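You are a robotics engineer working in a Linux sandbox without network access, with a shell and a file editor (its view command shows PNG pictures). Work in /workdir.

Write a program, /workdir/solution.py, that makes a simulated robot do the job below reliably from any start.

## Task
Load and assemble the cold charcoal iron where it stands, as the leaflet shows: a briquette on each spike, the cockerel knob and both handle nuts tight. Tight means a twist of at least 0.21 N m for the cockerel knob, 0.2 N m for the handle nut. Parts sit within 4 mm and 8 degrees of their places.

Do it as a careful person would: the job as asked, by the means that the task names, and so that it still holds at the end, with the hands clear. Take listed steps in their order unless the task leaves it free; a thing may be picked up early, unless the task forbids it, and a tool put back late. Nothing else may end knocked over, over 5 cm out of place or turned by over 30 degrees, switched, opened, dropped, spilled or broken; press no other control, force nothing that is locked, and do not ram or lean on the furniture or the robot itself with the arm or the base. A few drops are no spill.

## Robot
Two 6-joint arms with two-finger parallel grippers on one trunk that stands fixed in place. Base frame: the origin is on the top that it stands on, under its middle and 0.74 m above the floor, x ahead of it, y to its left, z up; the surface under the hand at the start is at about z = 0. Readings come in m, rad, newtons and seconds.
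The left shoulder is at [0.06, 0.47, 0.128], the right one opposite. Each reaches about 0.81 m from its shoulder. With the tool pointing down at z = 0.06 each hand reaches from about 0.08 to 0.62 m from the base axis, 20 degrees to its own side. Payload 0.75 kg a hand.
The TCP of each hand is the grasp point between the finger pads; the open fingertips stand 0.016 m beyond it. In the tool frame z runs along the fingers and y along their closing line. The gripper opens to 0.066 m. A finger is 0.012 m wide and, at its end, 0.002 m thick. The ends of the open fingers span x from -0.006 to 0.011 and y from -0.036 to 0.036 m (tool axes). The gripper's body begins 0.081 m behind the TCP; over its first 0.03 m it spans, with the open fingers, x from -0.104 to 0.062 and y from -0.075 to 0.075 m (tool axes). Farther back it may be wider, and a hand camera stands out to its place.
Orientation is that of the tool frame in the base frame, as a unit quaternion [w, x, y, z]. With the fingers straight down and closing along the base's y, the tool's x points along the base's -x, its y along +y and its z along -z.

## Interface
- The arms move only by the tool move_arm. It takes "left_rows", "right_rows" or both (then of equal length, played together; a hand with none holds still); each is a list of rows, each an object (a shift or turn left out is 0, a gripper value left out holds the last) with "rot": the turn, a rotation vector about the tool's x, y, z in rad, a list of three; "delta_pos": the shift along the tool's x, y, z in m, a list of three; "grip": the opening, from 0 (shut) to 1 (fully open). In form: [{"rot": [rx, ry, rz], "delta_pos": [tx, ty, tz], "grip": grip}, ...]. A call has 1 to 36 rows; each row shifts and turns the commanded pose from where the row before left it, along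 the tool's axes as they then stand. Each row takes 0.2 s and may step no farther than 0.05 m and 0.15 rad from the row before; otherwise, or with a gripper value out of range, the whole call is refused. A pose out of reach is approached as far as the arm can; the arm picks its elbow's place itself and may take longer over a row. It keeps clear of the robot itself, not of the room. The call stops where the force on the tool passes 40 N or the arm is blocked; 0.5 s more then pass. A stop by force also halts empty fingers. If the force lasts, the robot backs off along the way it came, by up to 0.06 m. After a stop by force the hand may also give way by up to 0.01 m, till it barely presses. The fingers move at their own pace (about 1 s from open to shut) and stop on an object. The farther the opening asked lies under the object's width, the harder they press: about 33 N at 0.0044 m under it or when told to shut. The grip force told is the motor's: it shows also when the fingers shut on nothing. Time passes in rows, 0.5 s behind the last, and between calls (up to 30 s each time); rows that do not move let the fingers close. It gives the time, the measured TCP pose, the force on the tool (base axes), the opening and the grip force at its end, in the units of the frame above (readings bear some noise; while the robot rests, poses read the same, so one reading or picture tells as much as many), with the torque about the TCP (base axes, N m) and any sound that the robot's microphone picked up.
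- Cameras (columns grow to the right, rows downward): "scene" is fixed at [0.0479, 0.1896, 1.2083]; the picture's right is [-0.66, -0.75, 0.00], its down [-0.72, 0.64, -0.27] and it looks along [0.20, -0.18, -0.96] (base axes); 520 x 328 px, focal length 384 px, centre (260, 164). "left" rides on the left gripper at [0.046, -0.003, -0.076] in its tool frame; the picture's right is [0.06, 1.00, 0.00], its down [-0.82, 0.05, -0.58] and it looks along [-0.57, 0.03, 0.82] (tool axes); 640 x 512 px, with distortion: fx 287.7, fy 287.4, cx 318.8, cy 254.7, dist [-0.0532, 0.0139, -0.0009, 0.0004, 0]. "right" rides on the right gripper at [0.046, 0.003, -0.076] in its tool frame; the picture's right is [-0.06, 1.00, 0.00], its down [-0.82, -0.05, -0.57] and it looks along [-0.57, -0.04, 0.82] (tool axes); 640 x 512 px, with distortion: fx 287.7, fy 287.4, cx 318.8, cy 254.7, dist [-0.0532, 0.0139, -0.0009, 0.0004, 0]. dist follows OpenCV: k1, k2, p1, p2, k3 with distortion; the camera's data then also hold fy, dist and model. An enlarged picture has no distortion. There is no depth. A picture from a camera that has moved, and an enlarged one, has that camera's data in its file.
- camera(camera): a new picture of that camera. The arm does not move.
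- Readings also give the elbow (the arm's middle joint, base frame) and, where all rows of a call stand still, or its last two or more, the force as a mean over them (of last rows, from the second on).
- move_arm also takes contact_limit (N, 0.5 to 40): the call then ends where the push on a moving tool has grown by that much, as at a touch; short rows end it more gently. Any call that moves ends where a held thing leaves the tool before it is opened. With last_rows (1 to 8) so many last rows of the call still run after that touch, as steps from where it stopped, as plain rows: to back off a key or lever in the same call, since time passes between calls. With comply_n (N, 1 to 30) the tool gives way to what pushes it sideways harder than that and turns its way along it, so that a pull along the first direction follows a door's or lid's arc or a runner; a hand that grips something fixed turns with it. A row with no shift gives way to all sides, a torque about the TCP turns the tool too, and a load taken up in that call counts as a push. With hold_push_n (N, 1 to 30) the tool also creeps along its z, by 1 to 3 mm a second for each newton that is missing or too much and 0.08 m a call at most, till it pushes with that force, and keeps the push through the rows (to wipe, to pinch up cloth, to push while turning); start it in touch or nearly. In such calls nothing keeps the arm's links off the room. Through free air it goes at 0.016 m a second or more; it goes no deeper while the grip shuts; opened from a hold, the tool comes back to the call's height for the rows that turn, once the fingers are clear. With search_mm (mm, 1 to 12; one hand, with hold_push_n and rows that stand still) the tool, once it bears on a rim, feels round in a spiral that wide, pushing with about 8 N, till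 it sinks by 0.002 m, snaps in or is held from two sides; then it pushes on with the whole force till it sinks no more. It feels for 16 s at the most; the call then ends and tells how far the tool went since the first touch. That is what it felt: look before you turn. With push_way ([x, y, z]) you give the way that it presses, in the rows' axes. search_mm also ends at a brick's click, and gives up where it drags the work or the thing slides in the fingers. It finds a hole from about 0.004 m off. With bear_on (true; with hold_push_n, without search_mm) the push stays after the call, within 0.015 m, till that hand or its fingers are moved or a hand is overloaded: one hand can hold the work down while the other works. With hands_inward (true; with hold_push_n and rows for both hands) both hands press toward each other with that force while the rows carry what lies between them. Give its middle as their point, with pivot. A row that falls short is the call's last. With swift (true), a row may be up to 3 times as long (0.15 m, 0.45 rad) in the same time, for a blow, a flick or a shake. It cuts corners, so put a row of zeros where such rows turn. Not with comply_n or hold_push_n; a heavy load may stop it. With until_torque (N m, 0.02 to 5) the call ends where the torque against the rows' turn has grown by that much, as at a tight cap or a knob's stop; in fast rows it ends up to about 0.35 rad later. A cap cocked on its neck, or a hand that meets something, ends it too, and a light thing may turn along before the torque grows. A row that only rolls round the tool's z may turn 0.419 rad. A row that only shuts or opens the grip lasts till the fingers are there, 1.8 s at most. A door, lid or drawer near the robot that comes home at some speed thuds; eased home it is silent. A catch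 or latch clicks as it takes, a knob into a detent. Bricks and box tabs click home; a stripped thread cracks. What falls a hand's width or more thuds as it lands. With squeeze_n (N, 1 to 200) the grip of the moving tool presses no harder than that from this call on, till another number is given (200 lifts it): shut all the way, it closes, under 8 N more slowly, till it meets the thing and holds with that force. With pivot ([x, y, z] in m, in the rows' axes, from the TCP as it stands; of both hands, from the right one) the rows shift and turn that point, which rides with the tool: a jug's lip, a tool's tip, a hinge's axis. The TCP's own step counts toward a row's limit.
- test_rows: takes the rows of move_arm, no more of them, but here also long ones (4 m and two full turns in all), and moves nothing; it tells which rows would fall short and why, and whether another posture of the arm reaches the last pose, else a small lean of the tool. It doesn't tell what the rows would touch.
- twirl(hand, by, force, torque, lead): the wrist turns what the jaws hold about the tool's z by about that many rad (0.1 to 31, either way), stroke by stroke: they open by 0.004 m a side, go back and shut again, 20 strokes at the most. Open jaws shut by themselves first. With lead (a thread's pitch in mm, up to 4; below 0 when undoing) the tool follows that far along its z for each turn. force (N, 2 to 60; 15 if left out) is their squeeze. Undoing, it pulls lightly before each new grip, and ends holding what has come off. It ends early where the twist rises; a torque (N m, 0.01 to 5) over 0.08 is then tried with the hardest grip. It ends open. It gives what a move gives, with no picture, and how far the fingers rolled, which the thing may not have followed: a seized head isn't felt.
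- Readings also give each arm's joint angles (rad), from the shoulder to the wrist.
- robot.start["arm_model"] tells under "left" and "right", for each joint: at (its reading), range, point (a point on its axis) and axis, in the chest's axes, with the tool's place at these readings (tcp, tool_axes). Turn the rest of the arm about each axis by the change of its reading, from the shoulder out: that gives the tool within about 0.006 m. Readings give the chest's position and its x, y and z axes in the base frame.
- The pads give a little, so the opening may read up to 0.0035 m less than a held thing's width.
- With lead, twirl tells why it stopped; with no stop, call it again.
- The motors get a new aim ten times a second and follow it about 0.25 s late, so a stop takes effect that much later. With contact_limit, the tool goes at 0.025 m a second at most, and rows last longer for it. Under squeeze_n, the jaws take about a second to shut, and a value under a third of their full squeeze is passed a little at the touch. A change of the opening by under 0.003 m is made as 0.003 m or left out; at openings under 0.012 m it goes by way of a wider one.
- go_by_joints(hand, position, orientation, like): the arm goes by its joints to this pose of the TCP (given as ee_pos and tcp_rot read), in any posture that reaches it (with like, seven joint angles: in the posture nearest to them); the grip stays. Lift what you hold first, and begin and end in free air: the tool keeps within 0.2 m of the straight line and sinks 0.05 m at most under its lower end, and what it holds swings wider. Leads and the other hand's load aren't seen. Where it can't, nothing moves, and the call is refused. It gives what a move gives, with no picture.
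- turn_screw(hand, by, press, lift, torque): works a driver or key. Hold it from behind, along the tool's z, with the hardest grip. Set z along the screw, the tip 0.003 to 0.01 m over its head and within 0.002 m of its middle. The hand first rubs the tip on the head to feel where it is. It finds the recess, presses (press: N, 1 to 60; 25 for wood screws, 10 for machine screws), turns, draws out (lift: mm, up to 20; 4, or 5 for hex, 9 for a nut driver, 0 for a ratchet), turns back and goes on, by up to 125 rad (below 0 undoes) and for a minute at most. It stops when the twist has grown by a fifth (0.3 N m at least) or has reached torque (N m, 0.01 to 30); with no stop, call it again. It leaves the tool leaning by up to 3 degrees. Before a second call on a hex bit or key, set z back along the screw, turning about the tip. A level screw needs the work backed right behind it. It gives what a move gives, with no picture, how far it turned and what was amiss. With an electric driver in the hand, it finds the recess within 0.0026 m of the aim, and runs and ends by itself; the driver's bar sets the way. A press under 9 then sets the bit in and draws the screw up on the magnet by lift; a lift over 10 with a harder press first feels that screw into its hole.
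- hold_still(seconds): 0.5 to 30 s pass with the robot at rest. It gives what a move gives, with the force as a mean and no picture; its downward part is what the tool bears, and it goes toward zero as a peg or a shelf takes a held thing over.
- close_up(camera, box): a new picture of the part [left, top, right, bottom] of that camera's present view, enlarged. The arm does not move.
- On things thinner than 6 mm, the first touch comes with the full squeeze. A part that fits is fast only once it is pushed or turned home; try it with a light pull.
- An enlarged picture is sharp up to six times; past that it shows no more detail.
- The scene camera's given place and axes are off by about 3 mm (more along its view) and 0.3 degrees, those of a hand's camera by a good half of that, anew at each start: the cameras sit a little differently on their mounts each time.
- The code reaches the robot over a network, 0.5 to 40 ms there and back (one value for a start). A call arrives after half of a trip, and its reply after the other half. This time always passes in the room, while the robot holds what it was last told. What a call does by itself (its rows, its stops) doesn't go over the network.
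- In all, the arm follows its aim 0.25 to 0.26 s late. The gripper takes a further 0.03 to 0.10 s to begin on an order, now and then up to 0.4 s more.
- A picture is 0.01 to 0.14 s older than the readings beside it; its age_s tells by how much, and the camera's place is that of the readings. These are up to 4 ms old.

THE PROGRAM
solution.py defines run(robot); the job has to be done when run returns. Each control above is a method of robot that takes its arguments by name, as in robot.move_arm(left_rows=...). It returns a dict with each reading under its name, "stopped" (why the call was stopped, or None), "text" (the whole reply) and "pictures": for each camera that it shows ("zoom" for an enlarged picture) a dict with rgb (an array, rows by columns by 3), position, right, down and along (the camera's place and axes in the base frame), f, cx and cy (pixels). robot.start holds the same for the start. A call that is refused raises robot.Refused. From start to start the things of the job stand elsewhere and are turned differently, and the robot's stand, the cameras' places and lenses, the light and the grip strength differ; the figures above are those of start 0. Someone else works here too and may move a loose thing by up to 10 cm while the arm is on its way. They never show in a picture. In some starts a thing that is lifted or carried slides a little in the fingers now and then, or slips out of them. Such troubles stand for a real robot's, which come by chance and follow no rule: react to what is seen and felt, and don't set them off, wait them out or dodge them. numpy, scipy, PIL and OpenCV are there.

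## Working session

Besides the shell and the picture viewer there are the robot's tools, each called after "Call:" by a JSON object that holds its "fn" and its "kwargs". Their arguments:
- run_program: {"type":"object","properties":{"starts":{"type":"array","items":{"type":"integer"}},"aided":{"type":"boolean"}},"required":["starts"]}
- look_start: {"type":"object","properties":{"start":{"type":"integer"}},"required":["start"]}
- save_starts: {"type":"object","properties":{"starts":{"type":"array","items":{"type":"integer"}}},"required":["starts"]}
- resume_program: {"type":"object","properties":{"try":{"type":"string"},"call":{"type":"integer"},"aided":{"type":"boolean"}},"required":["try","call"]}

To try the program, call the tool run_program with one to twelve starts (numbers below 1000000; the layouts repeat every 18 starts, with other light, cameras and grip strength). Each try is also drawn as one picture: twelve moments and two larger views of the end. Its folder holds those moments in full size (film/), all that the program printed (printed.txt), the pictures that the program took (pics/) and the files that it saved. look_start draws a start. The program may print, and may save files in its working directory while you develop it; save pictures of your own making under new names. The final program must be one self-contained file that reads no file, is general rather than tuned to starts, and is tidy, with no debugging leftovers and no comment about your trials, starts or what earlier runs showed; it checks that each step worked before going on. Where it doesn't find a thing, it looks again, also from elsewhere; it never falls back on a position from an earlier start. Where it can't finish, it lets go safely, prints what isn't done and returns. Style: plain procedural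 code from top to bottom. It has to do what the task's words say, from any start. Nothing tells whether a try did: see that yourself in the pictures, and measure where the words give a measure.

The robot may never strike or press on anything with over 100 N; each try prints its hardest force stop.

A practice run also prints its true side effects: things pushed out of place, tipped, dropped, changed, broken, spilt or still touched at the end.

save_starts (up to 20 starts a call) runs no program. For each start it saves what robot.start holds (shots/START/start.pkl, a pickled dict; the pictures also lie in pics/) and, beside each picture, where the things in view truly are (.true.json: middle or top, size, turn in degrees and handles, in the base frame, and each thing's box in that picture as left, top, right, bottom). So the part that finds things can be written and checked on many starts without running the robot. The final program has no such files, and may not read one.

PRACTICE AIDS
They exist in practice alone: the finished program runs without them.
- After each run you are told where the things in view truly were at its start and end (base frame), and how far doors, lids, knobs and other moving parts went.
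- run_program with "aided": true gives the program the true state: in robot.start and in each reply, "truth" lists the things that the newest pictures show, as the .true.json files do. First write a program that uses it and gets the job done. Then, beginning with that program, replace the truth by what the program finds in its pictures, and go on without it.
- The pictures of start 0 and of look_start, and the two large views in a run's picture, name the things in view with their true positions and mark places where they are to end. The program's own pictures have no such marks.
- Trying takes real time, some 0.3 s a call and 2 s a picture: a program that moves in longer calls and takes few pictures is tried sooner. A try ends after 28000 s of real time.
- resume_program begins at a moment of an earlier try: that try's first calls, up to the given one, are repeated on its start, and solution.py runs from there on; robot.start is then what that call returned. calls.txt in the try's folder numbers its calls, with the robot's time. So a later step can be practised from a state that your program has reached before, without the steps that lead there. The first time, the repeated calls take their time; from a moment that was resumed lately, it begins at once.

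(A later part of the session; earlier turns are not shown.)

```bash
cd /workdir && sed -n 1,520p solution.py
```

```text
"""Load and assemble the charcoal iron: grate, briquettes, lid, knob, posts, handle, nuts."""
import math
from types import SimpleNamespace as Record

import cv2
import numpy as np
from scipy import linalg, ndimage
from scipy.spatial import ConvexHull
from scipy.spatial.transform import Rotation

MM = 0.001
DEG = np.pi / 180
EX, EY, EZ = np.eye(3)
ORIGIN = np.eye(4)
HANDS = ("right", "left")
S = Record()  # all that the program knows during one run


class Trouble(Exception):
    """A step did not go as planned."""


# ---------------------------------------------------------------- poses

def turn(vector):
    """The rotation matrix of a rotation vector."""
    return cv2.Rodrigues(np.array(vector, float))[0]


def turn_of(matrix):
    """The rotation vector of a rotation matrix."""
    return Rotation.from_matrix(matrix[:3, :3]).as_rotvec()


def pose(place=(0, 0, 0), rotation=np.eye(3)):
    result = ORIGIN.copy()
    result[:3, :3], result[:3, 3] = rotation, place
    return result


def spin(axis, angle):
    return pose(rotation=turn(axis * angle))


def inverse(frame):
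    return pose(-frame[:3, :3].T @ frame[:3, 3], frame[:3, :3].T)


def carry(frame, points):
    return points @ frame[:3, :3].T + frame[:3, 3]


def nudged(frame, change):
    """The pose shifted by change[:3] and turned about its own origin by change[3:]."""
    return pose(frame[:3, 3] + change[:3], turn(change[3:]) @ frame[:3, :3])


def change_to(start, end):
    return np.r_[end[:3, 3] - start[:3, 3], turn_of(end[:3, :3] @ start[:3, :3].T)]


def shifted(frame, shift):
    return pose(frame[:3, 3] + shift, frame[:3, :3])


def levelled(frame, height):
    return pose(np.r_[frame[:2, 3], height], turn(EZ * np.arctan2(frame[1, 0], frame[0, 0])))


def norm(vectors):
    return np.sqrt(np.square(vectors).sum(-1))


def unit(vectors):
    return vectors / (norm(vectors)[..., None] + 1e-12)


def angle_between(one, other):
    return np.arccos(np.clip(unit(one) @ unit(other), -1, 1))


def spread(shift, rotation):
    """The covariance of a pose from its deviations in mm and degrees."""
    return np.diag(np.r_[np.ones(3) * shift * MM, np.ones(3) * rotation * DEG] ** 2)


def tool_pose(place, yaw=0.0, pitch=0.0, roll=0.0):
    """Fingers down; a pitch above 0 swings them towards the hand camera's side."""
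    return pose(place, turn(EZ * yaw) @ np.diag([-1.0, 1, -1]) @ turn(EY * pitch) @ turn(EX * roll))




# ---------------------------------------------------------------- shapes (their measures are in mm)

SMOOTH, SHARP, DARK_INSIDE = range(3)  # kinds of edges


def prism(outline, low, high):
    return np.array([(x, y, z) for x, y in outline for z in (low, high)], float)


def block(xs, ys, zs):
    return prism([(x, y) for x in xs for y in ys], *zs)


def circle(radius, centre=(0, 0), corners=24):
    angles = 2 * np.pi * (np.arange(corners) + 0.5) / corners
    return np.c_[np.cos(angles), np.sin(angles)] * radius * 2 / (1 + np.cos(np.pi / corners)) + centre


def turned(profile, centre=(0, 0), corners=24):
    """A convex turned piece from its (radius, height) pairs."""
    return np.vstack([np.c_[circle(radius, centre, corners), np.full(corners, z)] for radius, z in profile])


def edge_samples(start, end, normal, other_normal, kind, spacing):
    """Rows of: point, direction, the normals of both faces, length, kind."""
    count = max(1, round(norm(end - start) / spacing))
    points = start + np.outer((np.arange(count) + 0.5) / count, end - start)
    rest = np.r_[unit(end - start), normal, other_normal, norm(end - start) / count * MM, kind]
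    return np.c_[points * MM, np.tile(rest, (count, 1))]


def hull_edges(points, spacing):
    hull, rows = ConvexHull(points), []
    normals = hull.equations[:, :3]
    for face, corners in enumerate(hull.simplices):
        for corner, other in enumerate(hull.neighbors[face]):
            flatness = normals[face] @ normals[other]
            if other > face and flatness < 1 - 1e-7:
                start, end = points[np.delete(corners, corner)]
                kind = SHARP if flatness < 0.77 else SMOOTH
                rows.append(edge_samples(start, end, normals[face], normals[other], kind, spacing))
    return np.vstack(rows)


def rim(outline, height, facing=1, kind=DARK_INSIDE):
    """The edge of an opening in a level face; the outline runs anticlockwise."""
    points = np.c_[outline, np.full(len(outline), height)][::facing]
    return np.vstack([edge_samples(start, end, EZ * facing, EZ * facing, kind, 2.5)
                      for start, end in zip(points, np.roll(points, -1, axis=0))])


def convex(points):
    """A convex piece as the planes of its faces, more planes that bound its sharp corners, and a ball around it."""
    planes = ConvexHull(points).equations
    planes = planes[np.unique(planes[:, :3].round(4), axis=0, return_index=True)[1]]
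    ways = np.vstack([np.c_[unit(circle(1, corners=12)), np.zeros(12)], EZ, -EZ])
    bounds = np.vstack([planes] + [np.c_[ways, -(points @ ways.T).max(0)]] * (len(planes) < 16))
    middle = (points.min(0) + points.max(0)) / 2
    return Record(planes=planes * [1, 1, 1, MM], bounds=bounds * [1, 1, 1, MM], middle=middle * MM,
                  radius=norm(points - middle).max() * MM, corners=points * MM)


def depth_outside(piece, points):
    return (points @ piece.bounds[:, :3].T + piece.bounds[:, 3]).max(-1)


def make_shape(name, colour, solids, rims=(), pieces=None, spacing=1.5):
    """The solids and rims give the edges; the pieces (by default the solids) hide and block things."""
    hulls, edges = [convex(points) for points in solids], list(rims)
    for points, hull in zip(solids, hulls):
        samples = hull_edges(points, spacing)
        for other in hulls:
            samples = samples if other is hull else samples[depth_outside(other, samples[:, :3]) > 0.05 * MM]
        edges.append(samples)
    corners, edges = np.vstack(solids) * MM, np.vstack(edges)
    skin = np.vstack([corners, edges[:, :3]])
    return Record(name=name, colour=colour, pieces=[convex(points) for points in pieces] if pieces else hulls,
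                  corners=corners, radius=norm(corners).max(), edges=edges,
                  middle=(corners.max(0) + corners.min(0)) / 2, half_size=np.ptp(corners, axis=0) / 2,
                  skin=skin[np.unique((skin / (2 * spacing * MM)).round(), axis=0, return_index=True)[1]])


def sole(heel, half_width, nose, nose_half_width):
    """An outline like the iron's. In all of its parts x runs from the lid's knob towards the tip."""
    along = np.linspace(0, 1, 11)
    side = np.c_[np.r_[heel, 25 + (nose - 25) * along],
                 np.r_[half_width, half_width - (half_width - nose_half_width) * along ** 2]]
    return np.vstack([side * [1, -1], side[::-1]])


def pin(centre, radius, low, high, chamfer=1.3):
    return turned([(radius, low), (radius, high - chamfer), (radius - 0.9 * chamfer, high)], centre, 16)


OUTLINE = sole(-95, 54, 132, 3)
RIM_HEIGHT, FLOOR_HEIGHT, GRATE_TOP, LID_TOP, BOARD_HEIGHT = 66, 12, 9, 3, 8
PINS, STUD, RODS = [(-87, -30), (-87, 30)], (108, 0), [(-58, 0), (58, 0)]
SPIKES, GRATE_KNOB = [(x, y) for x in (-53.5, -11.5, 30.5) for y in (-23, 23)], (9.5, 0)


def body_shape():
    cavity = sole(-79, 48.9, 95, 27)
    pins = [pin(centre, 3.5, RIM_HEIGHT, 77) for centre in PINS] + [pin(STUD, 2.95, RIM_HEIGHT, 81)]
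    walls = [prism([OUTLINE[k - 1], OUTLINE[k], cavity[k - 1], cavity[k]], 0, RIM_HEIGHT) for k in range(len(cavity))]
    shape = make_shape("body", "brass", [prism(OUTLINE, 0, RIM_HEIGHT)] + pins, [rim(cavity, RIM_HEIGHT)],
                       walls + pins + [prism(OUTLINE, 0, FLOOR_HEIGHT)], 3)
    shape.edges = shape.edges[shape.edges[:, 2] > 4 * MM]
    return shape


def grate_shape():
    plate = prism(sole(-77.5, 47.1, 81.5, 32.5), 6, GRATE_TOP)
    spikes = [pin(centre, 3, GRATE_TOP, 28, 2) for centre in SPIKES]
    knob = [turned([(4, GRATE_TOP), (4, 33)], GRATE_KNOB), turned([(4, 33), (7, 34), (7, 48.6), (5.7, 50)], GRATE_KNOB)]
    holes = [(x, y) for x in (-68.5, -32.5, 9.5) for y in (-34, -12, 12, 34)] + [(51.5, -12), (51.5, 12)]
    return make_shape("grate", "black", [plate, turned([(2, 0), (2, 6)], corners=4)] + spikes + knob,
                      [rim(circle(4.4, centre, 12), GRATE_TOP, kind=SHARP) for centre in holes], spacing=2.5)


def lid_shape():
    rods = [pin(centre, 4, LID_TOP, 95) for centre in RODS]
    holes = [circle(4.5, centre) for centre in PINS] + [circle(4.1, STUD)]
    return make_shape("lid", "brass", [prism(OUTLINE, 0, LID_TOP), turned([(10, 9), (10, 21), (8, 23)])] + rods,
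                      [rim(hole, LID_TOP, kind=SHARP) for hole in holes], spacing=3)


def briquette_shape():
    corners = [(14.2 * np.sin(k * 60 * DEG), 14.2 * np.cos(k * 60 * DEG)) for k in range(6)]
    holes = [rim(circle(4.5), 21 * up, up) for up in (1, -1)]
    return make_shape("briquette", "black", [prism(corners, -21, 21)], holes)


def post_shape():
    flanges = [turned([(11, 27.5 * up), (11, 24 * up), (10.6, 23.1 * up), (7.5, 20.5 * up)]) for up in (1, -1)]
    shaft = [turned([(7.5, -20.5), (7.5, 20.5)]), turned([(7.5, -7.4), (8.4, -4.4), (8.4, 4.4), (7.5, 7.4)])]
    return make_shape("post", "brass", flanges + shaft, [rim(circle(5.5), 27.5 * up, up, SHARP) for up in (1, -1)])


def handle_shape():
    ends = [block((44 * way, 72 * way), (-13, 13), (-10, 10)) for way in (1, -1)]
    grip = turned([(11.6, -44), (13.5, -25), (13.9, 0), (13.5, 25), (11.6, 44)])[:, ::-1] * [1, 1, 0.72]
    return make_shape("handle", "wood", ends + [grip],
                      [rim(circle(5, centre), 10 * up, up) for centre in RODS for up in (1, -1)], spacing=2)


def nut_shape():
    return make_shape("nut", "brass", [turned([(13.05, -2.4), (13.05, 7.2), (12.45, 8)]), turned([(9, -8), (9, -2.4)])],
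                      [rim(circle(4.55), 8), rim(circle(5.3), -8, -1), rim(circle(12.3), -2.4, -1, SHARP)])


def knob_shape():
    base = turned([(12.2, -8), (12.9, -7), (12.9, 7.8), (11.4, 9.4)])
    outlines = [[(-3.6, 9.4), (3.7, 9.4), (2.6, 13.5), (-2.4, 13.5)],
                [(-2.4, 13.5), (2.6, 13.5), (9.2, 17.9), (10.7, 23.8), (-3.5, 23.8), (-12.6, 21.7), (-8.8, 16.2)],
                [(-12.6, 21.7), (-3.5, 23.8), (-6, 30.8), (-11, 33.9), (-13.8, 30)],
                [(3.3, 23.8), (10.7, 23.8), (11.2, 30), (11, 35.7), (6.8, 35.7)],
                [(11.2, 29.8), (14.1, 30.7), (11.1, 33)]]
    cockerel = [prism(outline, -2.6, 2.6)[:, [0, 2, 1]] for outline in outlines]
    return make_shape("knob", "brass", [base] + cockerel, [rim(circle(4.3), -8, -1, SHARP)])


def finger_shape():
    blade = np.vstack([block((-5.5, 7.5), (0, 2), (16, 16)), block((-31, 24), (3, 22), (-50, -50))])
    return make_shape("finger", None, [blade, block((-31, 28), (3, 30), (-81, -50))])


def palm_shape():
    camera = prism([(63, -64), (29, -88), (42, -107), (76, -83)], -22, 22)[:, [0, 2, 1]]
    blocks = [block((-32, 40), (-75, 75), (-111, -81)), block((-104, -32), (-28, 28), (-140, -81)),
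              block((-35, 35), (-45, 45), (-235, -111))]
    return make_shape("palm", None, blocks + [camera], spacing=4)


def board_shape():
    pegs = [pin(centre, 3.5, 0, 14) for centre in ((5, 95), (65, 95))]
    return make_shape("board", None, [block((-380, 380), (-150, 150), (-BOARD_HEIGHT, 0))] + pegs, spacing=5)


def leaflet_shape():
    return make_shape("leaflet", None, [prism([(0, 0), (193, 0), (96, 265)], -210, 210)[:, [2, 0, 1]]], spacing=5)


def tray_shape():
    corners = [turned([(25, 60), (12, 0)], (x, y), 12) for x in (-84, 84) for y in (-120, 120)]
    return make_shape("tray", None, [np.vstack(corners)], spacing=5)


def trunk_shape():
    mast = [turned([(55, 0), (55, 700)], corners=12)]
    seats = [turned(profile, (50, y), 12) for y in (-470, 470)
             for profile in ([(110, 0), (110, 30)], [(75, 0), (75, 170)])]
    return make_shape("trunk", None, mast + seats, spacing=8)


BODY, GRATE, LID, BRIQUETTE = body_shape(), grate_shape(), lid_shape(), briquette_shape()
POST, HANDLE, NUT, KNOB = post_shape(), handle_shape(), nut_shape(), knob_shape()
FINGER, PALM, TRUNK = finger_shape(), palm_shape(), trunk_shape()
BOARD, LEAFLET, TRAY = board_shape(), leaflet_shape(), tray_shape()


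def thing(shape, frame):
    return Record(shape=shape, frame=frame)


def fingers(tool, width):
    return [thing(FINGER, tool @ np.diag([1.0, way, 1, 1]) @ pose(EY * width / 2)) for way in (1, -1)]


def gap(movers, others, enough=40 * MM):
    """The least distance between two lists of things (a little under the true one, at most enough)."""
    places = np.array([other.frame[:3, 3] for other in others]).reshape(-1, 3)
    radii = np.array([other.shape.radius for other in others])
    for mover in movers:
        for index in np.flatnonzero(norm(places - mover.frame[:3, 3]) < mover.shape.radius + radii + enough):
            for one, two in ((mover, others[index]), (others[index], mover)):
                points = carry(inverse(two.frame) @ one.frame, one.shape.skin)
                points = points[(np.abs(points - two.shape.middle) < two.shape.half_size + max(enough, 0)).all(1)]
                for piece in two.shape.pieces if len(points) else ():
                    enough = min(enough, depth_outside(piece, points).min())
        enough = min(enough, lowest(mover))
    return enough


def lowest(item):
    return (item.shape.corners @ item.frame[2, :3]).min() + item.frame[2, 3]
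# ---------------------------------------------------------------- the arms

SIDE = {"right": 1, "left": -1}
UPPER_ARM, UPPER_ARM_LEAN, FOREARM, WRIST_TO_TCP = 0.30585, 0.19595, 0.3, 0.2
JOINT_LOW = np.array([-1.5, -1.6, 0.42, -2.6, 0.3, -2.95])
JOINT_HIGH = np.array([1.9, 1.17, 2.9, 2.6, 2.14, 2.95])
FULL_OPENING = 0.066


def shoulder(hand):
    return np.array([0.06, -0.47 * SIDE[hand], 0.128])


def forward(hand, joints):
    """The tool's pose at these joint angles, for an arm without errors."""
    side = SIDE[hand]
    heading, lean, pitch = turn(EZ * side * joints[0]), joints[1] + UPPER_ARM_LEAN, joints[1] + joints[2]
    wrist = heading @ [UPPER_ARM * np.sin(lean) + FOREARM * np.sin(pitch), 0,
                       UPPER_ARM * np.cos(lean) + FOREARM * np.cos(pitch)]
    axes = heading @ turn(EY * pitch) @ turn(EZ * side * joints[3]) @ turn(EY * joints[4]) @ turn(EZ * side * joints[5])
    return pose(shoulder(hand) + wrist + WRIST_TO_TCP * axes[:, 2], axes)


def backward(hand, tool):
    """The joint angles for a tool pose (elbow up), for an arm without errors."""
    side = SIDE[hand]
    wrist = tool[:3, 3] - WRIST_TO_TCP * tool[:3, 2] - shoulder(hand)
    heading, reach = math.atan2(wrist[1], wrist[0]), math.hypot(*wrist)
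    bend = math.acos(min((reach ** 2 - UPPER_ARM ** 2 - FOREARM ** 2) / (2 * UPPER_ARM * FOREARM), 1))
    lean = math.acos(wrist[2] / reach) - math.atan2(FOREARM * math.sin(bend), UPPER_ARM + FOREARM * math.cos(bend))
    rest = (turn(EZ * heading) @ turn(EY * (lean + bend))).T @ tool[:3, :3]
    return np.array([side * heading, lean - UPPER_ARM_LEAN, bend + UPPER_ARM_LEAN,
                     side * math.atan2(rest[1, 2], rest[0, 2]), math.atan2(math.hypot(*rest[:2, 2]), rest[2, 2]),
                     side * math.atan2(rest[2, 1], -rest[2, 0])])


def true_tool(hand, joints, errors=None):
    """Where the tool truly is at these joint readings. The errors are joint offsets, then those
    of the arm's seat, then those of the camera's mount."""
    errors = S.arm[hand].errors if errors is None else errors
    return nudged(pose(shoulder(hand)), errors[6:12]) @ pose(-shoulder(hand)) @ forward(hand, joints + errors[:6])


def joints_for(hand, tool):
    """The joint readings at which the tool truly has this pose."""
    errors = S.arm[hand].errors
    back = turn(-errors[9:12])
    return backward(hand, pose(shoulder(hand) - back @ (shoulder(hand) + errors[6:9]), back) @ tool) - errors[:6]


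def in_range(joints):
    return bool(np.all(joints > JOINT_LOW) and np.all(joints < JOINT_HIGH))


def tool_now(hand):
    return true_tool(hand, S.arm[hand].joints)


def slack(joints):
    """How far the aim of each joint lies from where it rests: the middle (sag) and the half
    width (friction) of that band."""
    elbow_load = 3.67 * np.sin(joints[1] + joints[2]) + 0.7 * np.sin(joints[1] + joints[2] + joints[4])
    load = 5.8 * np.sin(joints[1] + UPPER_ARM_LEAN) + elbow_load
    return (np.array([0, -4.8 * (load - 3.1), -2.5 * elbow_load, 0, 0, 0]) * MM,
            np.array([2.1, 3.5 + 1.5 * abs(load), 6.3, 2.3, 2.8, 2.3]) * MM)


def read_pose(reply, hand):
    return pose(reply[hand + "_ee_pos"], Rotation.from_quat(np.roll(reply[hand + "_tcp_rot"], -1)).as_matrix())


def read_joints(reply, hand):
    """The joint angles, refined by the finer reading of the tool's place."""
    joints = np.delete(reply[hand + "_joint angles"], 2)
    place = forward(hand, joints)[:3, 3]
    slopes = np.array([forward(hand, joints + 1e-5 * axis)[:3, 3] - place for axis in np.eye(6)]) / 1e-5
    return joints + slopes @ np.linalg.solve(slopes.T @ slopes + 0.02 * np.eye(3), reply[hand + "_ee_pos"] - place)


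def take_reading(hand, reply, aim=None, touching=False):
    """Note a reply. Without an aim the robot has chosen its own, near where the tool is."""
    arm = S.arm[hand]
    arm.joints, arm.width = read_joints(reply, hand), reply[hand + "_width"]
    sag, friction = slack(arm.joints)
    if aim is None:
        arm.lead, arm.push = np.zeros(6), np.zeros(6)
    else:
        arm.lead = aim - arm.joints - sag if touching else np.clip(aim - arm.joints - sag, -friction, friction)
    return reply


def follow(hand, path, touching=False, grip=None, rest=0, relaxed=False, **options):
    """Drive through a list of joint readings, one row each. The aim of a joint is led by its friction
    while it is to move, so that the joint itself keeps to the path. Relaxed, the other joints cease to press."""
    arm = S.arm[hand]
    joints, lead, rows = arm.joints, arm.push if relaxed else arm.lead, []
    last = forward(hand, joints + slack(joints)[0] + arm.lead)
    for target in path:
        sag, friction = slack(target)
        moving = np.abs(target - joints) > 1e-9
        lead = np.clip(lead + np.where(moving, 4 * (target - joints), -arm.push), -friction, friction)
        joints, aim, arm.push = target, target + sag + lead, lead * moving
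        step = inverse(last) @ forward(hand, aim)
        pieces = int(max(norm(step[:3, 3]) / 0.049, norm(turn_of(step)) / 0.149)) + 1
        rows += [{"delta_pos": (turn(-turn_of(step) * piece / pieces) @ step[:3, 3] / pieces).tolist(),
                  "rot": (turn_of(step) / pieces).tolist()} for piece in range(pieces)]
        last = forward(hand, aim)
    if grip is not None:
        rows[0]["grip"] = float(np.clip(grip / FULL_OPENING, 0, 1))
    rows += [{}] * rest
    for first in range(0, len(rows), 36):
        reply = S.robot.move_arm(**{hand + "_rows": rows[first:first + 36]}, **options)
        if reply["stopped"]:
            return take_reading(hand, reply)
    return take_reading(hand, reply, aim, touching)


def line(hand, start, end, step):
    """The joint readings along a straight line between two true poses, without the first."""
    change = change_to(start, end)
    count = int(max(norm(change[:3]) / step, norm(change[3:]) / (3 * step))) + 1
    return [joints_for(hand, nudged(start, change * (index + 1) / count)) for index in range(count)]


def sweep(hand, start, end):
    """The joint readings of an even joint move, without the first."""
    change = np.abs(end - start)
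    count = int(max(change @ [0.55, 0.55, 0.4, 0.2, 0.2, 0] / 0.05, change[5] / 0.135, change[3:5].max() / 0.1)) + 1
    return [start + (end - start) * (index + 1) / count for index in range(count)]


def move_straight(hand, target, step=0.012, **options):
    return follow(hand, line(hand, tool_now(hand), target, step), **options)


def swung(hand, joints, point, height):
    """The joint readings with a point of the tool brought to a height by the shoulder alone."""
    for _ in range(3):
        place = carry(true_tool(hand, joints), point)
        joints = joints + np.eye(6)[1] * (place[2] - height) / norm((place - shoulder(hand))[:2])
    return joints


def settle(hand, target, point=(0, 0, 0), lever=0.0, tolerance=0.4 * MM, rise=1.5 * MM, tries=8, above=0.0):
    """Bring a point of the tool, and all within a lever's length of it, to where the target pose has it, or so
    far above that the shoulder alone will lower it there. Each joint that moves ends a little off, so the last
    millimetres sideways are left to as few of the light joints as possible. Gives the miss that is left."""
    arm, point, lever = S.arm[hand], np.array(point, float), max(lever, 15 * MM)
    wanted = carry(target, point)
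    for attempt in range(tries + 1):
        joints = swung(hand, arm.joints, point, wanted[2]) if above else arm.joints
        tool = true_tool(hand, joints)
        miss, twist = wanted - carry(tool, point), change_to(tool, target)[3:]
        miss[2] = wanted[2] + above - carry(tool_now(hand), point)[2]
        if abs(miss[2]) > rise or norm(miss[:2]) > 3.5 * MM or norm(twist[:2]) > 1.5 * DEG:
            goal = swung(hand, joints_for(hand, target), point, wanted[2] + above)
        else:
            light = np.eye(6)[[0 if norm(miss[:2]) > 2 * MM or joints[4] < 0.7 else 3, 4, 5]]
            moved = [true_tool(hand, joints + 1e-4 * axis) for axis in light]
            effect = np.array([np.r_[(carry(one, point) - carry(tool, point))[:2], lever * change_to(tool, one)[5]]
                               for one in moved]) / 1e-4
            change = np.linalg.lstsq(effect.T, np.r_[miss[:2], lever * twist[2]], rcond=0.02)[0]
            goal = arm.joints + change * (np.abs(change) * norm(effect) > tolerance) @ light
        if attempt == tries or np.array_equal(goal, arm.joints):
            return miss
        follow(hand, [goal])


def bend(hand):
    """Bend an outstretched arm by its joints, as a move of the tool from there may take the elbow the wrong way."""
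    joints = S.arm[hand].joints
    if joints[2] < JOINT_LOW[2] - 0.03:
        joints = joints + np.array([0, -0.5, 1, 0, -0.5, 0]) * (0.65 - joints[2])
        tool = forward(hand, joints)
        orientation = np.roll(Rotation.from_matrix(tool[:3, :3]).as_quat(), 1)
        take_reading(hand, S.robot.go_by_joints(hand=hand, position=tool[:3, 3].tolist(),
                                                orientation=orientation.tolist(),
                                                like=np.insert(joints, 2, 0).tolist()))


def set_grip(hand, width, **options):
    arm = S.arm[hand]
    aim = arm.joints + slack(arm.joints)[0] + arm.lead
    reply = S.robot.move_arm(**{hand + "_rows": [{"grip": float(np.clip(width / FULL_OPENING, 0, 1))}]}, **options)
    return take_reading(hand, reply, aim, touching=True)


# ---------------------------------------------------------------- pictures

HUES = np.array([[0, 1, 0], [3, -3, 0], [0, 2, -2]], np.float32)  # brightness and two hues from log colours


def camera_pose(data):
    axes = np.array([data["right"], data["down"], data["along"]]).T
    return pose(data["position"], Rotation.from_matrix(axes).as_matrix())


def make_picture(hand, data):
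    arm = S.arm[hand]
    return Record(hand=hand, image=data["rgb"], f=data["f"], centre=np.array([data["cx"], data["cy"]]), width=arm.width,
                  joints=backward(hand, camera_pose(data) @ inverse(arm.mount)))
```

```bash
cd /workdir && sed -n 520,1010p solution.py
```

```text
def look(hand, points=None, margin=8 * MM):
    """A picture of the hand's camera, enlarged around these points as far as it shows them."""
    lens = S.arm[hand].lens
    size = np.array(lens["rgb"].shape[1::-1], float)
    middle, share = size / 2, 1.0
    if points is not None:
        local = carry(inverse(camera_on(hand, tool_now(hand))), np.atleast_2d(points))
        rays = np.clip(local[:, :2] / np.maximum(local[:, 2:], 0.01), -1.3, 1.3)
        spots = [lens["cx"], lens["cy"]] + lens["f"] * rays * (1 + 0.7 * lens["dist"][0] * norm(rays)[:, None] ** 2)
        border = lens["f"] * margin / max(local[:, 2].mean(), 0.05)
        low, high = np.clip(spots.min(0) - border, 0, size), np.clip(spots.max(0) + border, 0, size)
        share = np.clip(((high - low) / size).max(), 1 / 6, 1)
        middle = np.clip((low + high) / 2, share * size / 2, size - share * size / 2)
    box = np.r_[middle - share * size / 2, middle + share * size / 2].round().astype(int).tolist()
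    return make_picture(hand, S.robot.close_up(camera=hand, box=box)["pictures"]["zoom"])


def details(hand):
    """Enlarged pictures of all that the hand's camera sees past its open fingers."""
    return [make_picture(hand, S.robot.close_up(camera=hand, box=box)["pictures"]["zoom"])
            for box in ([0, 0, 320, 256], [320, 0, 640, 256], [160, 100, 480, 356])]


def camera_on(hand, tool, errors=None):
    errors = S.arm[hand].errors if errors is None else errors
    return tool @ nudged(S.arm[hand].mount, errors[12:])


def camera_of(picture, errors=None):
    return camera_on(picture.hand, true_tool(picture.hand, picture.joints, errors), errors)


def pixels(picture, camera, points):
    local = carry(inverse(camera), points)
    return picture.centre - 0.5 + picture.f * local[..., :2] / np.maximum(local[..., 2:], 0.01)


def in_picture(picture, spots, border=2):
    return np.all((spots > border) & (spots < np.array(picture.image.shape[1::-1]) - 1 - border), axis=-1)


def ray_to_level(picture, camera, spot, height):
    ray = camera[:3, :3] @ np.r_[(np.asarray(spot) + 0.5 - picture.centre) / picture.f, 1]
    return camera[:3, 3] + ray * (height - camera[2, 3]) / min(ray[2], -0.05)


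def hidden(points, eye, things, margin):
    """Which points these things, grown by the margin, hide from the eye."""
    result = np.zeros(len(points), bool)
    for other in things:
        back = inverse(other.frame)
        local, origin = carry(back, points), carry(back, eye)
        rays = unit(local - origin)
        for piece in other.shape.pieces:
            towards = piece.middle - origin
            near = ~result & (towards @ towards - (rays @ towards) ** 2 < (piece.radius + 2 * abs(margin)) ** 2)
            if near.any():
                here = local[near] @ piece.planes[:, :3].T + piece.planes[:, 3] - margin
                drop = here - (piece.planes[:, :3] @ origin + piece.planes[:, 3] - margin) + 1e-12
                share = here / drop
                enters, leaves = np.where(drop > 0, share, 0).max(1), np.where(drop < 0, share, 1).min(1)
                result[near] = np.maximum(enters, 0) < np.minimum(leaves, 1)
    return result


def shown_edges(shape, frame, eye):
    """The edge samples that face the eye: their points, the ways across them (outwards, on an
    outline), their lengths and kinds, and whether they lie on an outline."""
    edges = shape.edges
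    sight = unit(carry(inverse(frame), eye) - edges[:, :3])
    one, other = (edges[:, 6:9] * sight).sum(1), (edges[:, 9:12] * sight).sum(1)
    outer = one * other < 0
    shown = outer | (edges[:, 13] != SMOOTH) & (np.minimum(one, other) > 0.1)
    edges, outer = edges[shown], outer[shown]
    across = np.cross(edges[:, 3:6], sight[shown])
    across[outer & ((across * (edges[:, 6:9] + edges[:, 9:12])).sum(1) < 0)] *= -1
    return carry(frame, edges[:, :3]), unit(across) @ frame[:3, :3].T, edges[:, 12] * norm(across), edges[:, 13], outer


def visible_edges(shape, frame, picture, camera, others):
    """Those of them that this picture shows."""
    points, across, lengths, kinds, _ = shown_edges(shape, frame, camera[:3, 3])
    keep = in_picture(picture, pixels(picture, camera, points))
    for things, margin in ((own_fingers(picture, camera), 1.2), ([thing(shape, frame)], -0.15), (others, 0.3)):
        keep[keep] = ~hidden(points[keep], camera[:3, 3], things, margin * MM)
    return points[keep], across[keep], lengths[keep], kinds[keep]


def measure_edges(picture, camera, points, across, kinds, reach):
    """Scan the picture across each edge sample. Gives the offsets (m) and strengths of its steps."""
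    pixel = np.median(carry(inverse(camera), points)[:, 2]) / picture.f
    step = max(reach / 10, 0.4 * pixel)
    offsets = np.arange(-12, 13) * step
    spots = pixels(picture, camera, points[:, None] + offsets[:, None] * across[:, None]).astype(np.float32)
    blur = max(0.8, 0.7 * step / pixel, 0.1 * MM / pixel)
    scan = cv2.remap(cv2.GaussianBlur(picture.image.astype(np.float32), (0, 0), blur), spots[..., 0], spots[..., 1],
                     cv2.INTER_LINEAR, borderMode=cv2.BORDER_REPLICATE)
    rise = (scan[:, 2:] - scan[:, :-2]) / (scan.mean(1, keepdims=True) + 10) @ HUES.T
    slope = norm(rise) * 1.5 * blur * pixel / step * ((kinds != DARK_INSIDE)[:, None] | (rise[..., 0] > 0))
    before, here, after = slope[:, :-2], slope[:, 1:-1], slope[:, 2:]
    bend = np.minimum(before - 2 * here + after, -1e-9)
    strength = (here > before) * (here >= after) * here ** 2 / (here ** 2 + 0.15 ** 2)
    return offsets[2:-2] + step * np.clip(0.5 * (before - after) / bend, -0.5, 0.5), strength, pixel


def fit(shape, frame, views, doubt, others=(), reach=3 * MM):
    """Move a shape until its edges lie on those in the views, each a (picture, camera pose) pair.
    doubt is the covariance of the given pose. The result holds the pose, what the pictures alone
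    tell about it (weight and pull, the normal equations), and the share of its edges that were found."""
    start, stiffness = frame, np.linalg.inv(doubt)
    result = Record(shape=shape, frame=frame, weight=np.zeros((6, 6)), pull=np.zeros(6), support=0.0, length=0.0)
    for reach in (reach, reach, 0.6 * reach, max(0.3 * reach, 0.8 * MM), 0.8 * MM):
        scans = []
        for picture, camera in views:
            points, across, lengths, kinds = visible_edges(shape, frame, picture, camera, others)
            if len(points) >= 5:
                offsets, strength, pixel = measure_edges(picture, camera, points, across, kinds, reach)
                scans.append((points, across, lengths, offsets, strength, np.full(len(points), pixel)))
        if not scans:
            return result
        points, across, lengths, offsets, strength, pixel = map(np.concatenate, zip(*scans))
        slopes = np.c_[across, np.cross(points - frame[:3, 3], across)]
        worth = lengths / (8 * MM + 0.15 * shape.radius) / ((0.1 * MM) ** 2 + (0.25 * pixel) ** 2 + (0.1 * reach) ** 2)
        change, drift = np.zeros(6), change_to(start, frame)
        for narrowing in (0.6, 0.45, 0.35, 0.3):
            width = np.maximum(narrowing * reach, 0.8 * pixel)[:, None]
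            match = strength * np.exp(-0.5 * ((offsets - (slopes @ change)[:, None]) / width) ** 2)
            found = match.sum(1) + 1e-9
            trust = worth * found / (found + 0.3)
            weight, pull = (slopes.T * trust) @ slopes, (slopes.T * trust) @ ((match * offsets).sum(1) / found)
            change = np.linalg.solve(weight + stiffness, pull - stiffness @ drift)
        frame = nudged(frame, change)
        result = Record(shape=shape, frame=frame, weight=weight, pull=pull - weight @ change,
                        support=np.minimum(2 * found, 1) @ lengths / lengths.sum(), length=lengths.sum())
    return result


# ---------------------------------------------------------------- finding things

def tones(image):
    """Brightness and yellowness of each pixel; shade shifts only the first."""
    red, green, blue = np.log(image.astype(np.float32) + 8).transpose(2, 0, 1)
    return np.dstack([green, green - blue - 1.35 * (red - green)])


def colour_maps(hand, image):
    """How much each pixel looks like each kind of part, against the usual tones of the table."""
    bright, yellow = (tones(cv2.GaussianBlur(image, (0, 0), 0.7)) - S.arm[hand].ground).transpose(2, 0, 1)
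    bright = bright - max(np.percentile(bright, 70) - 0.15, 0)  # the exposure varies
    brass = np.clip((yellow - 0.05) / 0.15, 0, 1)
    return {"brass": brass, "black": np.clip((-bright - 0.45) / 0.3, 0, 1) * (1 - brass),
            "wood": np.clip((-yellow - 0.08) / 0.12, 0, 1) * np.clip((-bright - 0.2) / 0.3, 0, 1)}


def edge_maps(image):
    """For each of twelve directions, how clearly an edge crosses it at or beside each pixel."""
    layers = cv2.GaussianBlur(np.log(image.astype(np.float32) + 10) @ HUES.T, (0, 0), 0.7)
    right, down = cv2.Sobel(layers, -1, 1, 0) / 4, cv2.Sobel(layers, -1, 0, 1) / 4
    power = (right ** 2 + down ** 2).sum(2)
    direction = np.arctan2(2 * (right * down).sum(2), (right ** 2 - down ** 2).sum(2))
    maps = [power / (power + 0.15 ** 2) * np.clip(np.cos(direction - k * np.pi / 6), 0, 1) ** 2 for k in range(12)]
    return [cv2.GaussianBlur(cv2.dilate(one.astype(np.float32), np.ones((3, 3))), (0, 0), 0.7) for one in maps]


def shrunk(picture, f):
    scale = min(f / picture.f, 1)
    return Record(**{**vars(picture), "f": picture.f * scale, "centre": picture.centre * scale,
                     "image": cv2.resize(picture.image, None, fx=scale, fy=scale, interpolation=cv2.INTER_AREA)})


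def cover(picture, camera, things):
    """The pixels that these things cover."""
    mask = np.zeros(picture.image.shape[:2], np.uint8)
    for item in things:
        for piece in item.shape.pieces:
            corners = carry(item.frame, piece.corners)
            if carry(inverse(camera), corners)[:, 2].max() > 0.02:
                outline = cv2.convexHull((pixels(picture, camera, corners).clip(-1e4, 1e4) * 16).astype(np.int32))
                cv2.fillConvexPoly(mask, outline, 1, shift=4)
    return mask


def own_fingers(picture, camera):
    return fingers(camera @ inverse(camera_on(picture.hand, np.eye(4))), picture.width)


def search(guesses, picture, camera, radius, others=(), detail=1 * MM):
    """Slide each guess level by up to the radius, to where edges and colours suit it best.
    Gives the guesses at those places with their scores, the best first."""
    distance = carry(inverse(camera), guesses[0].frame[:3, 3])[2]
    small = shrunk(picture, distance / detail)
    span = int(radius * small.f / distance) + 1
    unseen = cv2.dilate(cover(small, camera, own_fingers(small, camera) + list(others)), np.ones((3, 3))) > 0
    colours = colour_maps(picture.hand, small.image)
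    layers = np.array(edge_maps(small.image) + list(colours.values()))
    layers[:, unseen] = 0.4
    layers = np.pad(layers, ((0, 0), (2 * span, 2 * span), (2 * span, 2 * span)), constant_values=0.4)
    windows = np.lib.stride_tricks.sliding_window_view(layers, (2 * span + 1, 2 * span + 1), (1, 2))

    def mean_at(layer, spots):
        spots = spots.round().astype(int) + span
        inside = np.all((spots >= 0) & (spots < windows.shape[2:0:-1]), axis=1)
        chosen = windows[np.broadcast_to(layer, len(spots))[inside], spots[inside, 1], spots[inside, 0]]
        return (chosen.sum(0) + 0.4 * (~inside).sum()) / len(spots)

    results = []
    for guess in guesses:
        points, across, lengths, kinds, outer = shown_edges(guess.shape, guess.frame, camera[:3, 3])
        picks = np.searchsorted(np.cumsum(lengths), (np.arange(70) + 0.5) / 70 * lengths.sum())
        picks = picks[~hidden(points[picks], camera[:3, 3], [guess], -0.15 * MM)]
        points, across, outer = points[picks], across[picks], outer[picks]
        spots = pixels(small, camera, points)
        beside = unit(pixels(small, camera, points + 0.1 * MM * across) - spots)
        score = mean_at((np.arctan2(beside[:, 1], beside[:, 0]) * 12 / np.pi).round().astype(int) % 12, spots)
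        if guess.shape.colour:
            layer = 12 + list(colours).index(guess.shape.colour)
            inner = mean_at(layer, (spots - 2 * beside)[outer])
            score = 0.6 * score + 0.2 * inner + 0.2 * (inner - mean_at(layer, (spots + 2.5 * beside)[outer]))
        row, column = np.unravel_index(score.argmax(), score.shape)
        place = guess.frame[:3, 3]
        spot = pixels(small, camera, place) + [column - span, row - span]
        frame = pose(ray_to_level(small, camera, spot, place[2]), guess.frame[:3, :3])
        results.append(Record(shape=guess.shape, frame=frame, score=score[row, column]))
    return sorted(results, key=lambda result: -result.score)


# ---------------------------------------------------------------- calibration

ERROR_SIZES = np.r_[0.01, 0.012, 0.015, 0.04, 0.04, 0.04, [3 * MM] * 3, [0.3 * DEG] * 3, [2 * MM] * 3, [0.25 * DEG] * 3]
BODY_DOUBT = spread((50, 50, 0.2), (0.05, 0.05, 10))


def seen_from(camera, frame, shift, rotation):
    """What a doubt about the camera's pose (mm, degrees) means for a pose that it sees."""
    lever = np.eye(6)
    lever[:3, 3:] = np.cross(frame[:3, 3] - camera[:3, 3], np.eye(3))
    return lever @ spread(shift, rotation) @ lever.T


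def add_sighting(picture, camera, seen):
    """Keep a fit of the iron's body for the calibration."""
    blur = np.linalg.inv(np.eye(6) + seen.weight @ seen_from(camera, seen.frame, 0.15, 0.07))
    weight, pull = blur @ seen.weight, blur @ seen.pull
    S.sightings.append(Record(hand=picture.hand, joints=picture.joints, camera=camera, frame=seen.frame, weight=weight,
                              offset=np.linalg.solve(weight + np.linalg.inv(spread(20, 10)), pull), slopes=None))


def sighting_miss(sighting, errors, frame):
    """How far a sighting is from what these errors of the arm and this pose of the body would show."""
    moved = sighting.camera @ inverse(camera_of(sighting, errors)) @ frame
    return change_to(sighting.frame, moved) - sighting.offset


def calibrate():
    """Fit the errors of both arms and the body's pose to all sightings. Those that surprise count less."""
    for _ in range(2):
        weight = linalg.block_diag(np.diag(np.tile(ERROR_SIZES, 2) ** -2), np.linalg.inv(BODY_DOUBT))
        pull = -weight @ np.r_[S.arm["right"].errors, S.arm["left"].errors, change_to(S.body.first, S.body.frame)]
        for sighting in S.sightings:
            errors, frame = S.arm[sighting.hand].errors, S.body.frame
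            columns = np.r_[18 * HANDS.index(sighting.hand) + np.arange(18), 36 + np.arange(6)]
            miss = sighting_miss(sighting, errors, frame)
            if norm(miss[:3]) > 1 * MM or sighting.slopes is None:
                sighting.slopes = np.array([sighting_miss(sighting, errors + step[:18], nudged(frame, step[18:])) - miss
                                            for step in 1e-5 * np.eye(24)]).T / 1e-5
            slopes = sighting.slopes
            doubt = spread(10, 5) if S.doubt is None else slopes @ S.doubt[np.ix_(columns, columns)] @ slopes.T
            surprise = miss @ np.linalg.solve(np.eye(6) + sighting.weight @ doubt, sighting.weight) @ miss
            trusted = slopes.T @ sighting.weight / (1 + surprise / 40)
            weight[np.ix_(columns, columns)] += trusted @ slopes
            pull[columns] -= trusted @ miss
        S.doubt = np.linalg.inv(weight)
        change = S.doubt @ pull
        for index, hand in enumerate(HANDS):
            S.arm[hand].errors = S.arm[hand].errors + change[18 * index:18 * index + 18]
        S.body.frame = nudged(S.body.frame, change[36:])


# ---------------------------------------------------------------- moving about

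def carefully(reply):
    if reply["stopped"]:
        raise Trouble(reply["stopped"])


def hand_things(tool, width, load=None):
    """The gripper at this pose, with what it holds (whose frame is given in the tool's)."""
    return fingers(tool, width) + [thing(PALM, tool)] + ([thing(load.shape, tool @ load.frame)] if load else [])


def obstacles(*left_out):
    return [item for item in S.fixtures + S.parts if not any(item is one for one in left_out)]


def raised(hand, joints, height):
    """The joint readings with the tool brought up to a height, and drawn in as far as that needs."""
    tool = true_tool(hand, joints)
    inwards = unit((shoulder(hand) - tool[:3, 3]) * [1, 1, 0])
    for pull in np.arange(0, 0.2, 0.01):
        higher = joints_for(hand, shifted(tool, max(height - tool[2, 3], 0) * EZ + pull * inwards))
        if higher[2] > JOINT_LOW[2] + 0.2 or height <= tool[2, 3]:
            break
    return np.clip(higher, JOINT_LOW, JOINT_HIGH)


def ways(hand, start, goal):
    """Lists of stops between two joint readings, the most direct first."""
    far = norm(true_tool(hand, start)[:2, 3] - true_tool(hand, goal)[:2, 3]) > 0.08
    heights = (0, 0.06, 0.1, 0.13, 0.17, 0.21, 0.25, 0.3)[3 * far:]
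    for height in heights:
        yield [start, raised(hand, start, height), raised(hand, goal, height), goal]
    middle = joints_for(hand, tool_pose((0.3, -0.2 * SIDE[hand], 0.26)))
    for height in heights[::2]:
        up, over = raised(hand, start, height), raised(hand, goal, height)
        yield [start, up, np.r_[middle[:5], up[5]], np.r_[middle[:5], over[5]], over, goal]


def travel(hand, target, width=None):
    """Go to a pose in free air, by the lowest way that stays well clear of everything."""
    arm, goal = S.arm[hand], joints_for(hand, target)
    others = obstacles(arm.load and arm.load.part)
    if not in_range(goal):
        raise Trouble("a pose is out of reach")
    bend(hand)

    def room(joints):
        return gap(hand_things(true_tool(hand, joints), max(arm.width, width or 0), arm.load), others, 25 * MM)

    wanted = min(room(arm.joints), room(goal)) - 2 * MM
    best, best_path = min(wanted, 5 * MM) - 1e-6, None
    for stops in ways(hand, arm.joints, goal):
        path = [joints for start, end in zip(stops, stops[1:]) if norm(end - start) > 1e-6
                for joints in sweep(hand, start, end)] or [goal]
        least = wanted
        for one, other in zip([arm.joints] + path, path):
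            least = min(least, room(other), room((one + other) / 2)) if least > best else least
        if least > best:
            best, best_path = least, path
        if best >= wanted:
            break
    if best_path is None:
        raise Trouble("no free way for the arm")
    carefully(follow(hand, best_path, grip=width, rest=1))


def use(hand):
    """Give the middle of the table to this hand."""
    for other in HANDS:
        if other != hand and S.busy[other]:
            park(other)
    S.busy[hand] = True


def park(hand):
    travel(hand, tool_pose((0.3, -0.42 * SIDE[hand], 0.3)))
    S.busy[hand] = False


def viewpoint(point, yaw, pitch, roll, distance):
    """A tool pose whose camera sees the point past the fingers, from this distance."""
    tool = tool_pose((0, 0, 0), yaw, pitch, roll)
    return shifted(tool, point - carry(tool, np.array([0.046, 0, -0.076]) + distance * unit(np.array([-0.22, 0, 1]))))


def is_free(hand, tool, width=FULL_OPENING, room=25 * MM):
    return in_range(joints_for(hand, tool)) and gap(hand_things(tool, width), obstacles(), room) >= room


# ---------------------------------------------------------------- getting to know the arms and the table

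OVERVIEWS = {"right": [((0.32, -0.1, 0.26), 0), ((0.41, -0.09, 0.25), -8), ((0.42, -0.28, 0.25), 0),
                       ((0.29, -0.28, 0.25), 0), ((0.25, -0.26, 0.25), 22)],
             "left": [((0.32, 0.07, 0.26), 0), ((0.41, 0.12, 0.25), -8), ((0.33, 0.22, 0.25), 0),
                      ((0.26, 0.2, 0.25), 15)]}


def begin(robot):
    S.robot, S.arm, S.busy = robot, {}, {hand: True for hand in HANDS}
    S.body, S.sightings, S.doubt = None, [], None
    S.fixtures, S.parts, S.iron_in_doubt = [thing(TRUNK, pose())], [], False
    for hand in HANDS:
        lens = robot.start["pictures"][hand]
        S.arm[hand] = Record(errors=np.zeros(18), lens=lens, load=None, ground=None, barred=[],
                             mount=inverse(read_pose(robot.start, hand)) @ camera_pose(lens))
        take_reading(hand, robot.start)


def overview(hand, place, pitch):
    """A wide picture from high above. The first one also tells the table's usual tones."""
    use(hand)
    travel(hand, tool_pose(place, pitch=pitch * DEG), FULL_OPENING)
    picture = look(hand)
    if S.arm[hand].ground is None:
        camera = camera_of(picture)
        shown = tones(picture.image)[cover(picture, camera, own_fingers(picture, camera)) == 0]
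        S.arm[hand].ground = np.median(shown[shown[:, 0] > np.median(shown[:, 0]) - 0.4], axis=0)
    return picture


def rough_sighting(picture, frame, yaws, radius):
    """Find the body with a camera whose pose may still be some degrees off."""
    camera = camera_of(picture)
    guesses = [thing(BODY, frame @ spin(EZ, yaw * DEG)) for yaw in yaws]
    fits = []
    for seen in search(guesses, picture, camera, radius, detail=3 * MM)[:6]:
        doubt = seen_from(camera, seen.frame, 5, 3) + spread((10, 10, 1), (0.1, 0.1, 4))
        for reach in (12 * MM, 4 * MM):
            seen = fit(BODY, seen.frame, [(picture, camera)], doubt, reach=reach)
        fits.append(seen)
    best = max(fits, key=lambda seen: seen.support ** 3 * seen.length)
    return best if best.support > 0.85 and best.length > 0.3 else None


def calibration_views(hand, count):
    """Poses that look at the body and differ as much as possible in their joint angles."""
    middle = carry(S.body.frame, np.array([15, 0, 60]) * MM)
    tools = [viewpoint(middle, yaw * DEG, pitch * DEG, roll * DEG, distance) for yaw in range(-180, 180, 30)
             for pitch in (-35, -15, 0, 20) for roll in (-25, 0, 25) for distance in (0.2, 0.25)]
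    tools = [tool for tool in tools if tool[2, 3] > 0.15 and tool[0, 3] < 0.42 and strain(hand, tool, 0.015) < 2.5]
    joints = np.array([joints_for(hand, tool) for tool in tools]) * [2, 1.5, 1, 1.5, 1.5, 0.6]
    apart, chosen = norm(joints - np.median(joints, axis=0)), []
    while len(chosen) < count and apart.max() > 0:
        index = apart.argmax()
        if is_free(hand, tools[index], room=35 * MM):
            chosen.append(index)
            apart = np.minimum(apart, norm(joints - joints[index]))
        apart[index] = 0
    return [tools[index] for index in sorted(chosen, key=lambda index: joints[index, 5])]


def calibrate_arm(hand):
    """Find the iron's body, then work out this arm's errors from how it looks from many sides."""
    for place, pitch in OVERVIEWS[hand]:
        picture = overview(hand, place, pitch)
        if S.body:
            seen = rough_sighting(picture, S.body.frame, range(-8, 9, 4), 0.05)
        else:
            below = ray_to_level(picture, camera_of(picture), picture.centre * [1, 0.5], BOARD_HEIGHT * MM)
            seen = rough_sighting(picture, pose(below), range(0, 360, 5), 0.16)
        if seen:
            break
    else:
        raise Trouble("the iron's body was not found")
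    if not S.body:
        level = levelled(seen.frame, BOARD_HEIGHT * MM)
        S.body = Record(shape=BODY, frame=level, first=level)
        S.fixtures.append(S.body)
    pictures, earlier = [picture], list(S.sightings)
    add_sighting(picture, camera_of(picture), seen)
    calibrate()
    for tool in calibration_views(hand, 8):
        try:
            travel(hand, tool)
        except Trouble:
            continue
        pictures.append(look(hand, carry(S.body.frame, BODY.corners), 15 * MM))
        seen = rough_sighting(pictures[-1], S.body.frame, (-3, 0, 3), 0.025)
        if seen:
            add_sighting(pictures[-1], camera_of(pictures[-1]), seen)
            calibrate()
    S.sightings = list(earlier)
    for picture in pictures:
        camera = camera_of(picture)
        seen = fit(BODY, S.body.frame, [(picture, camera)], seen_from(camera, S.body.frame, 1.0, 0.5))
        if seen.support > 0.8 and seen.length > 0.08:
            add_sighting(picture, camera, seen)
    if len(S.sightings) < len(earlier) + 5:
        raise Trouble("the " + hand + " arm could not be calibrated")
    calibrate()


# ---------------------------------------------------------------- the loose parts

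STOCK = [(LID, 1), (GRATE, 1), (HANDLE, 1), (BRIQUETTE, 6), (POST, 2), (KNOB, 1), (NUT, 2)]
# The ways that a part may rest, in degrees: the tilt of its axis, its roll about it, the yaws that differ.
ATTITUDES = {"lid": [(0, 0, range(0, 360, 6))], "grate": [(0, 0, range(0, 360, 6))],
             "handle": [(0, 0, range(0, 180, 6)), (90, 90, range(0, 180, 6))],
             "briquette": [(0, 0, range(0, 60, 10)), (90, 0, range(0, 180, 10))],
             "post": [(0, 0, [0]), (90, 0, range(0, 180, 10)), (45, 0, range(0, 360, 15))],
             "nut": [(0, 0, [0]), (180, 0, [0]), (90, 0, range(0, 360, 15))],
             "knob": [(0, 0, range(0, 360, 20))] + [(90, roll, range(0, 360, 15)) for roll in range(0, 360, 60)]
             + [(tilt, roll, range(0, 360, 15)) for tilt in (110, 128) for roll in (90, -90)]}


def ground_at(place):
    """The height of what a part would stand on there."""
    on_board = depth_outside(BOARD.pieces[0], carry(inverse(S.board.frame), np.r_[place[:2], 4 * MM])) < 0
    return BOARD_HEIGHT * MM if on_board else 0.0
```

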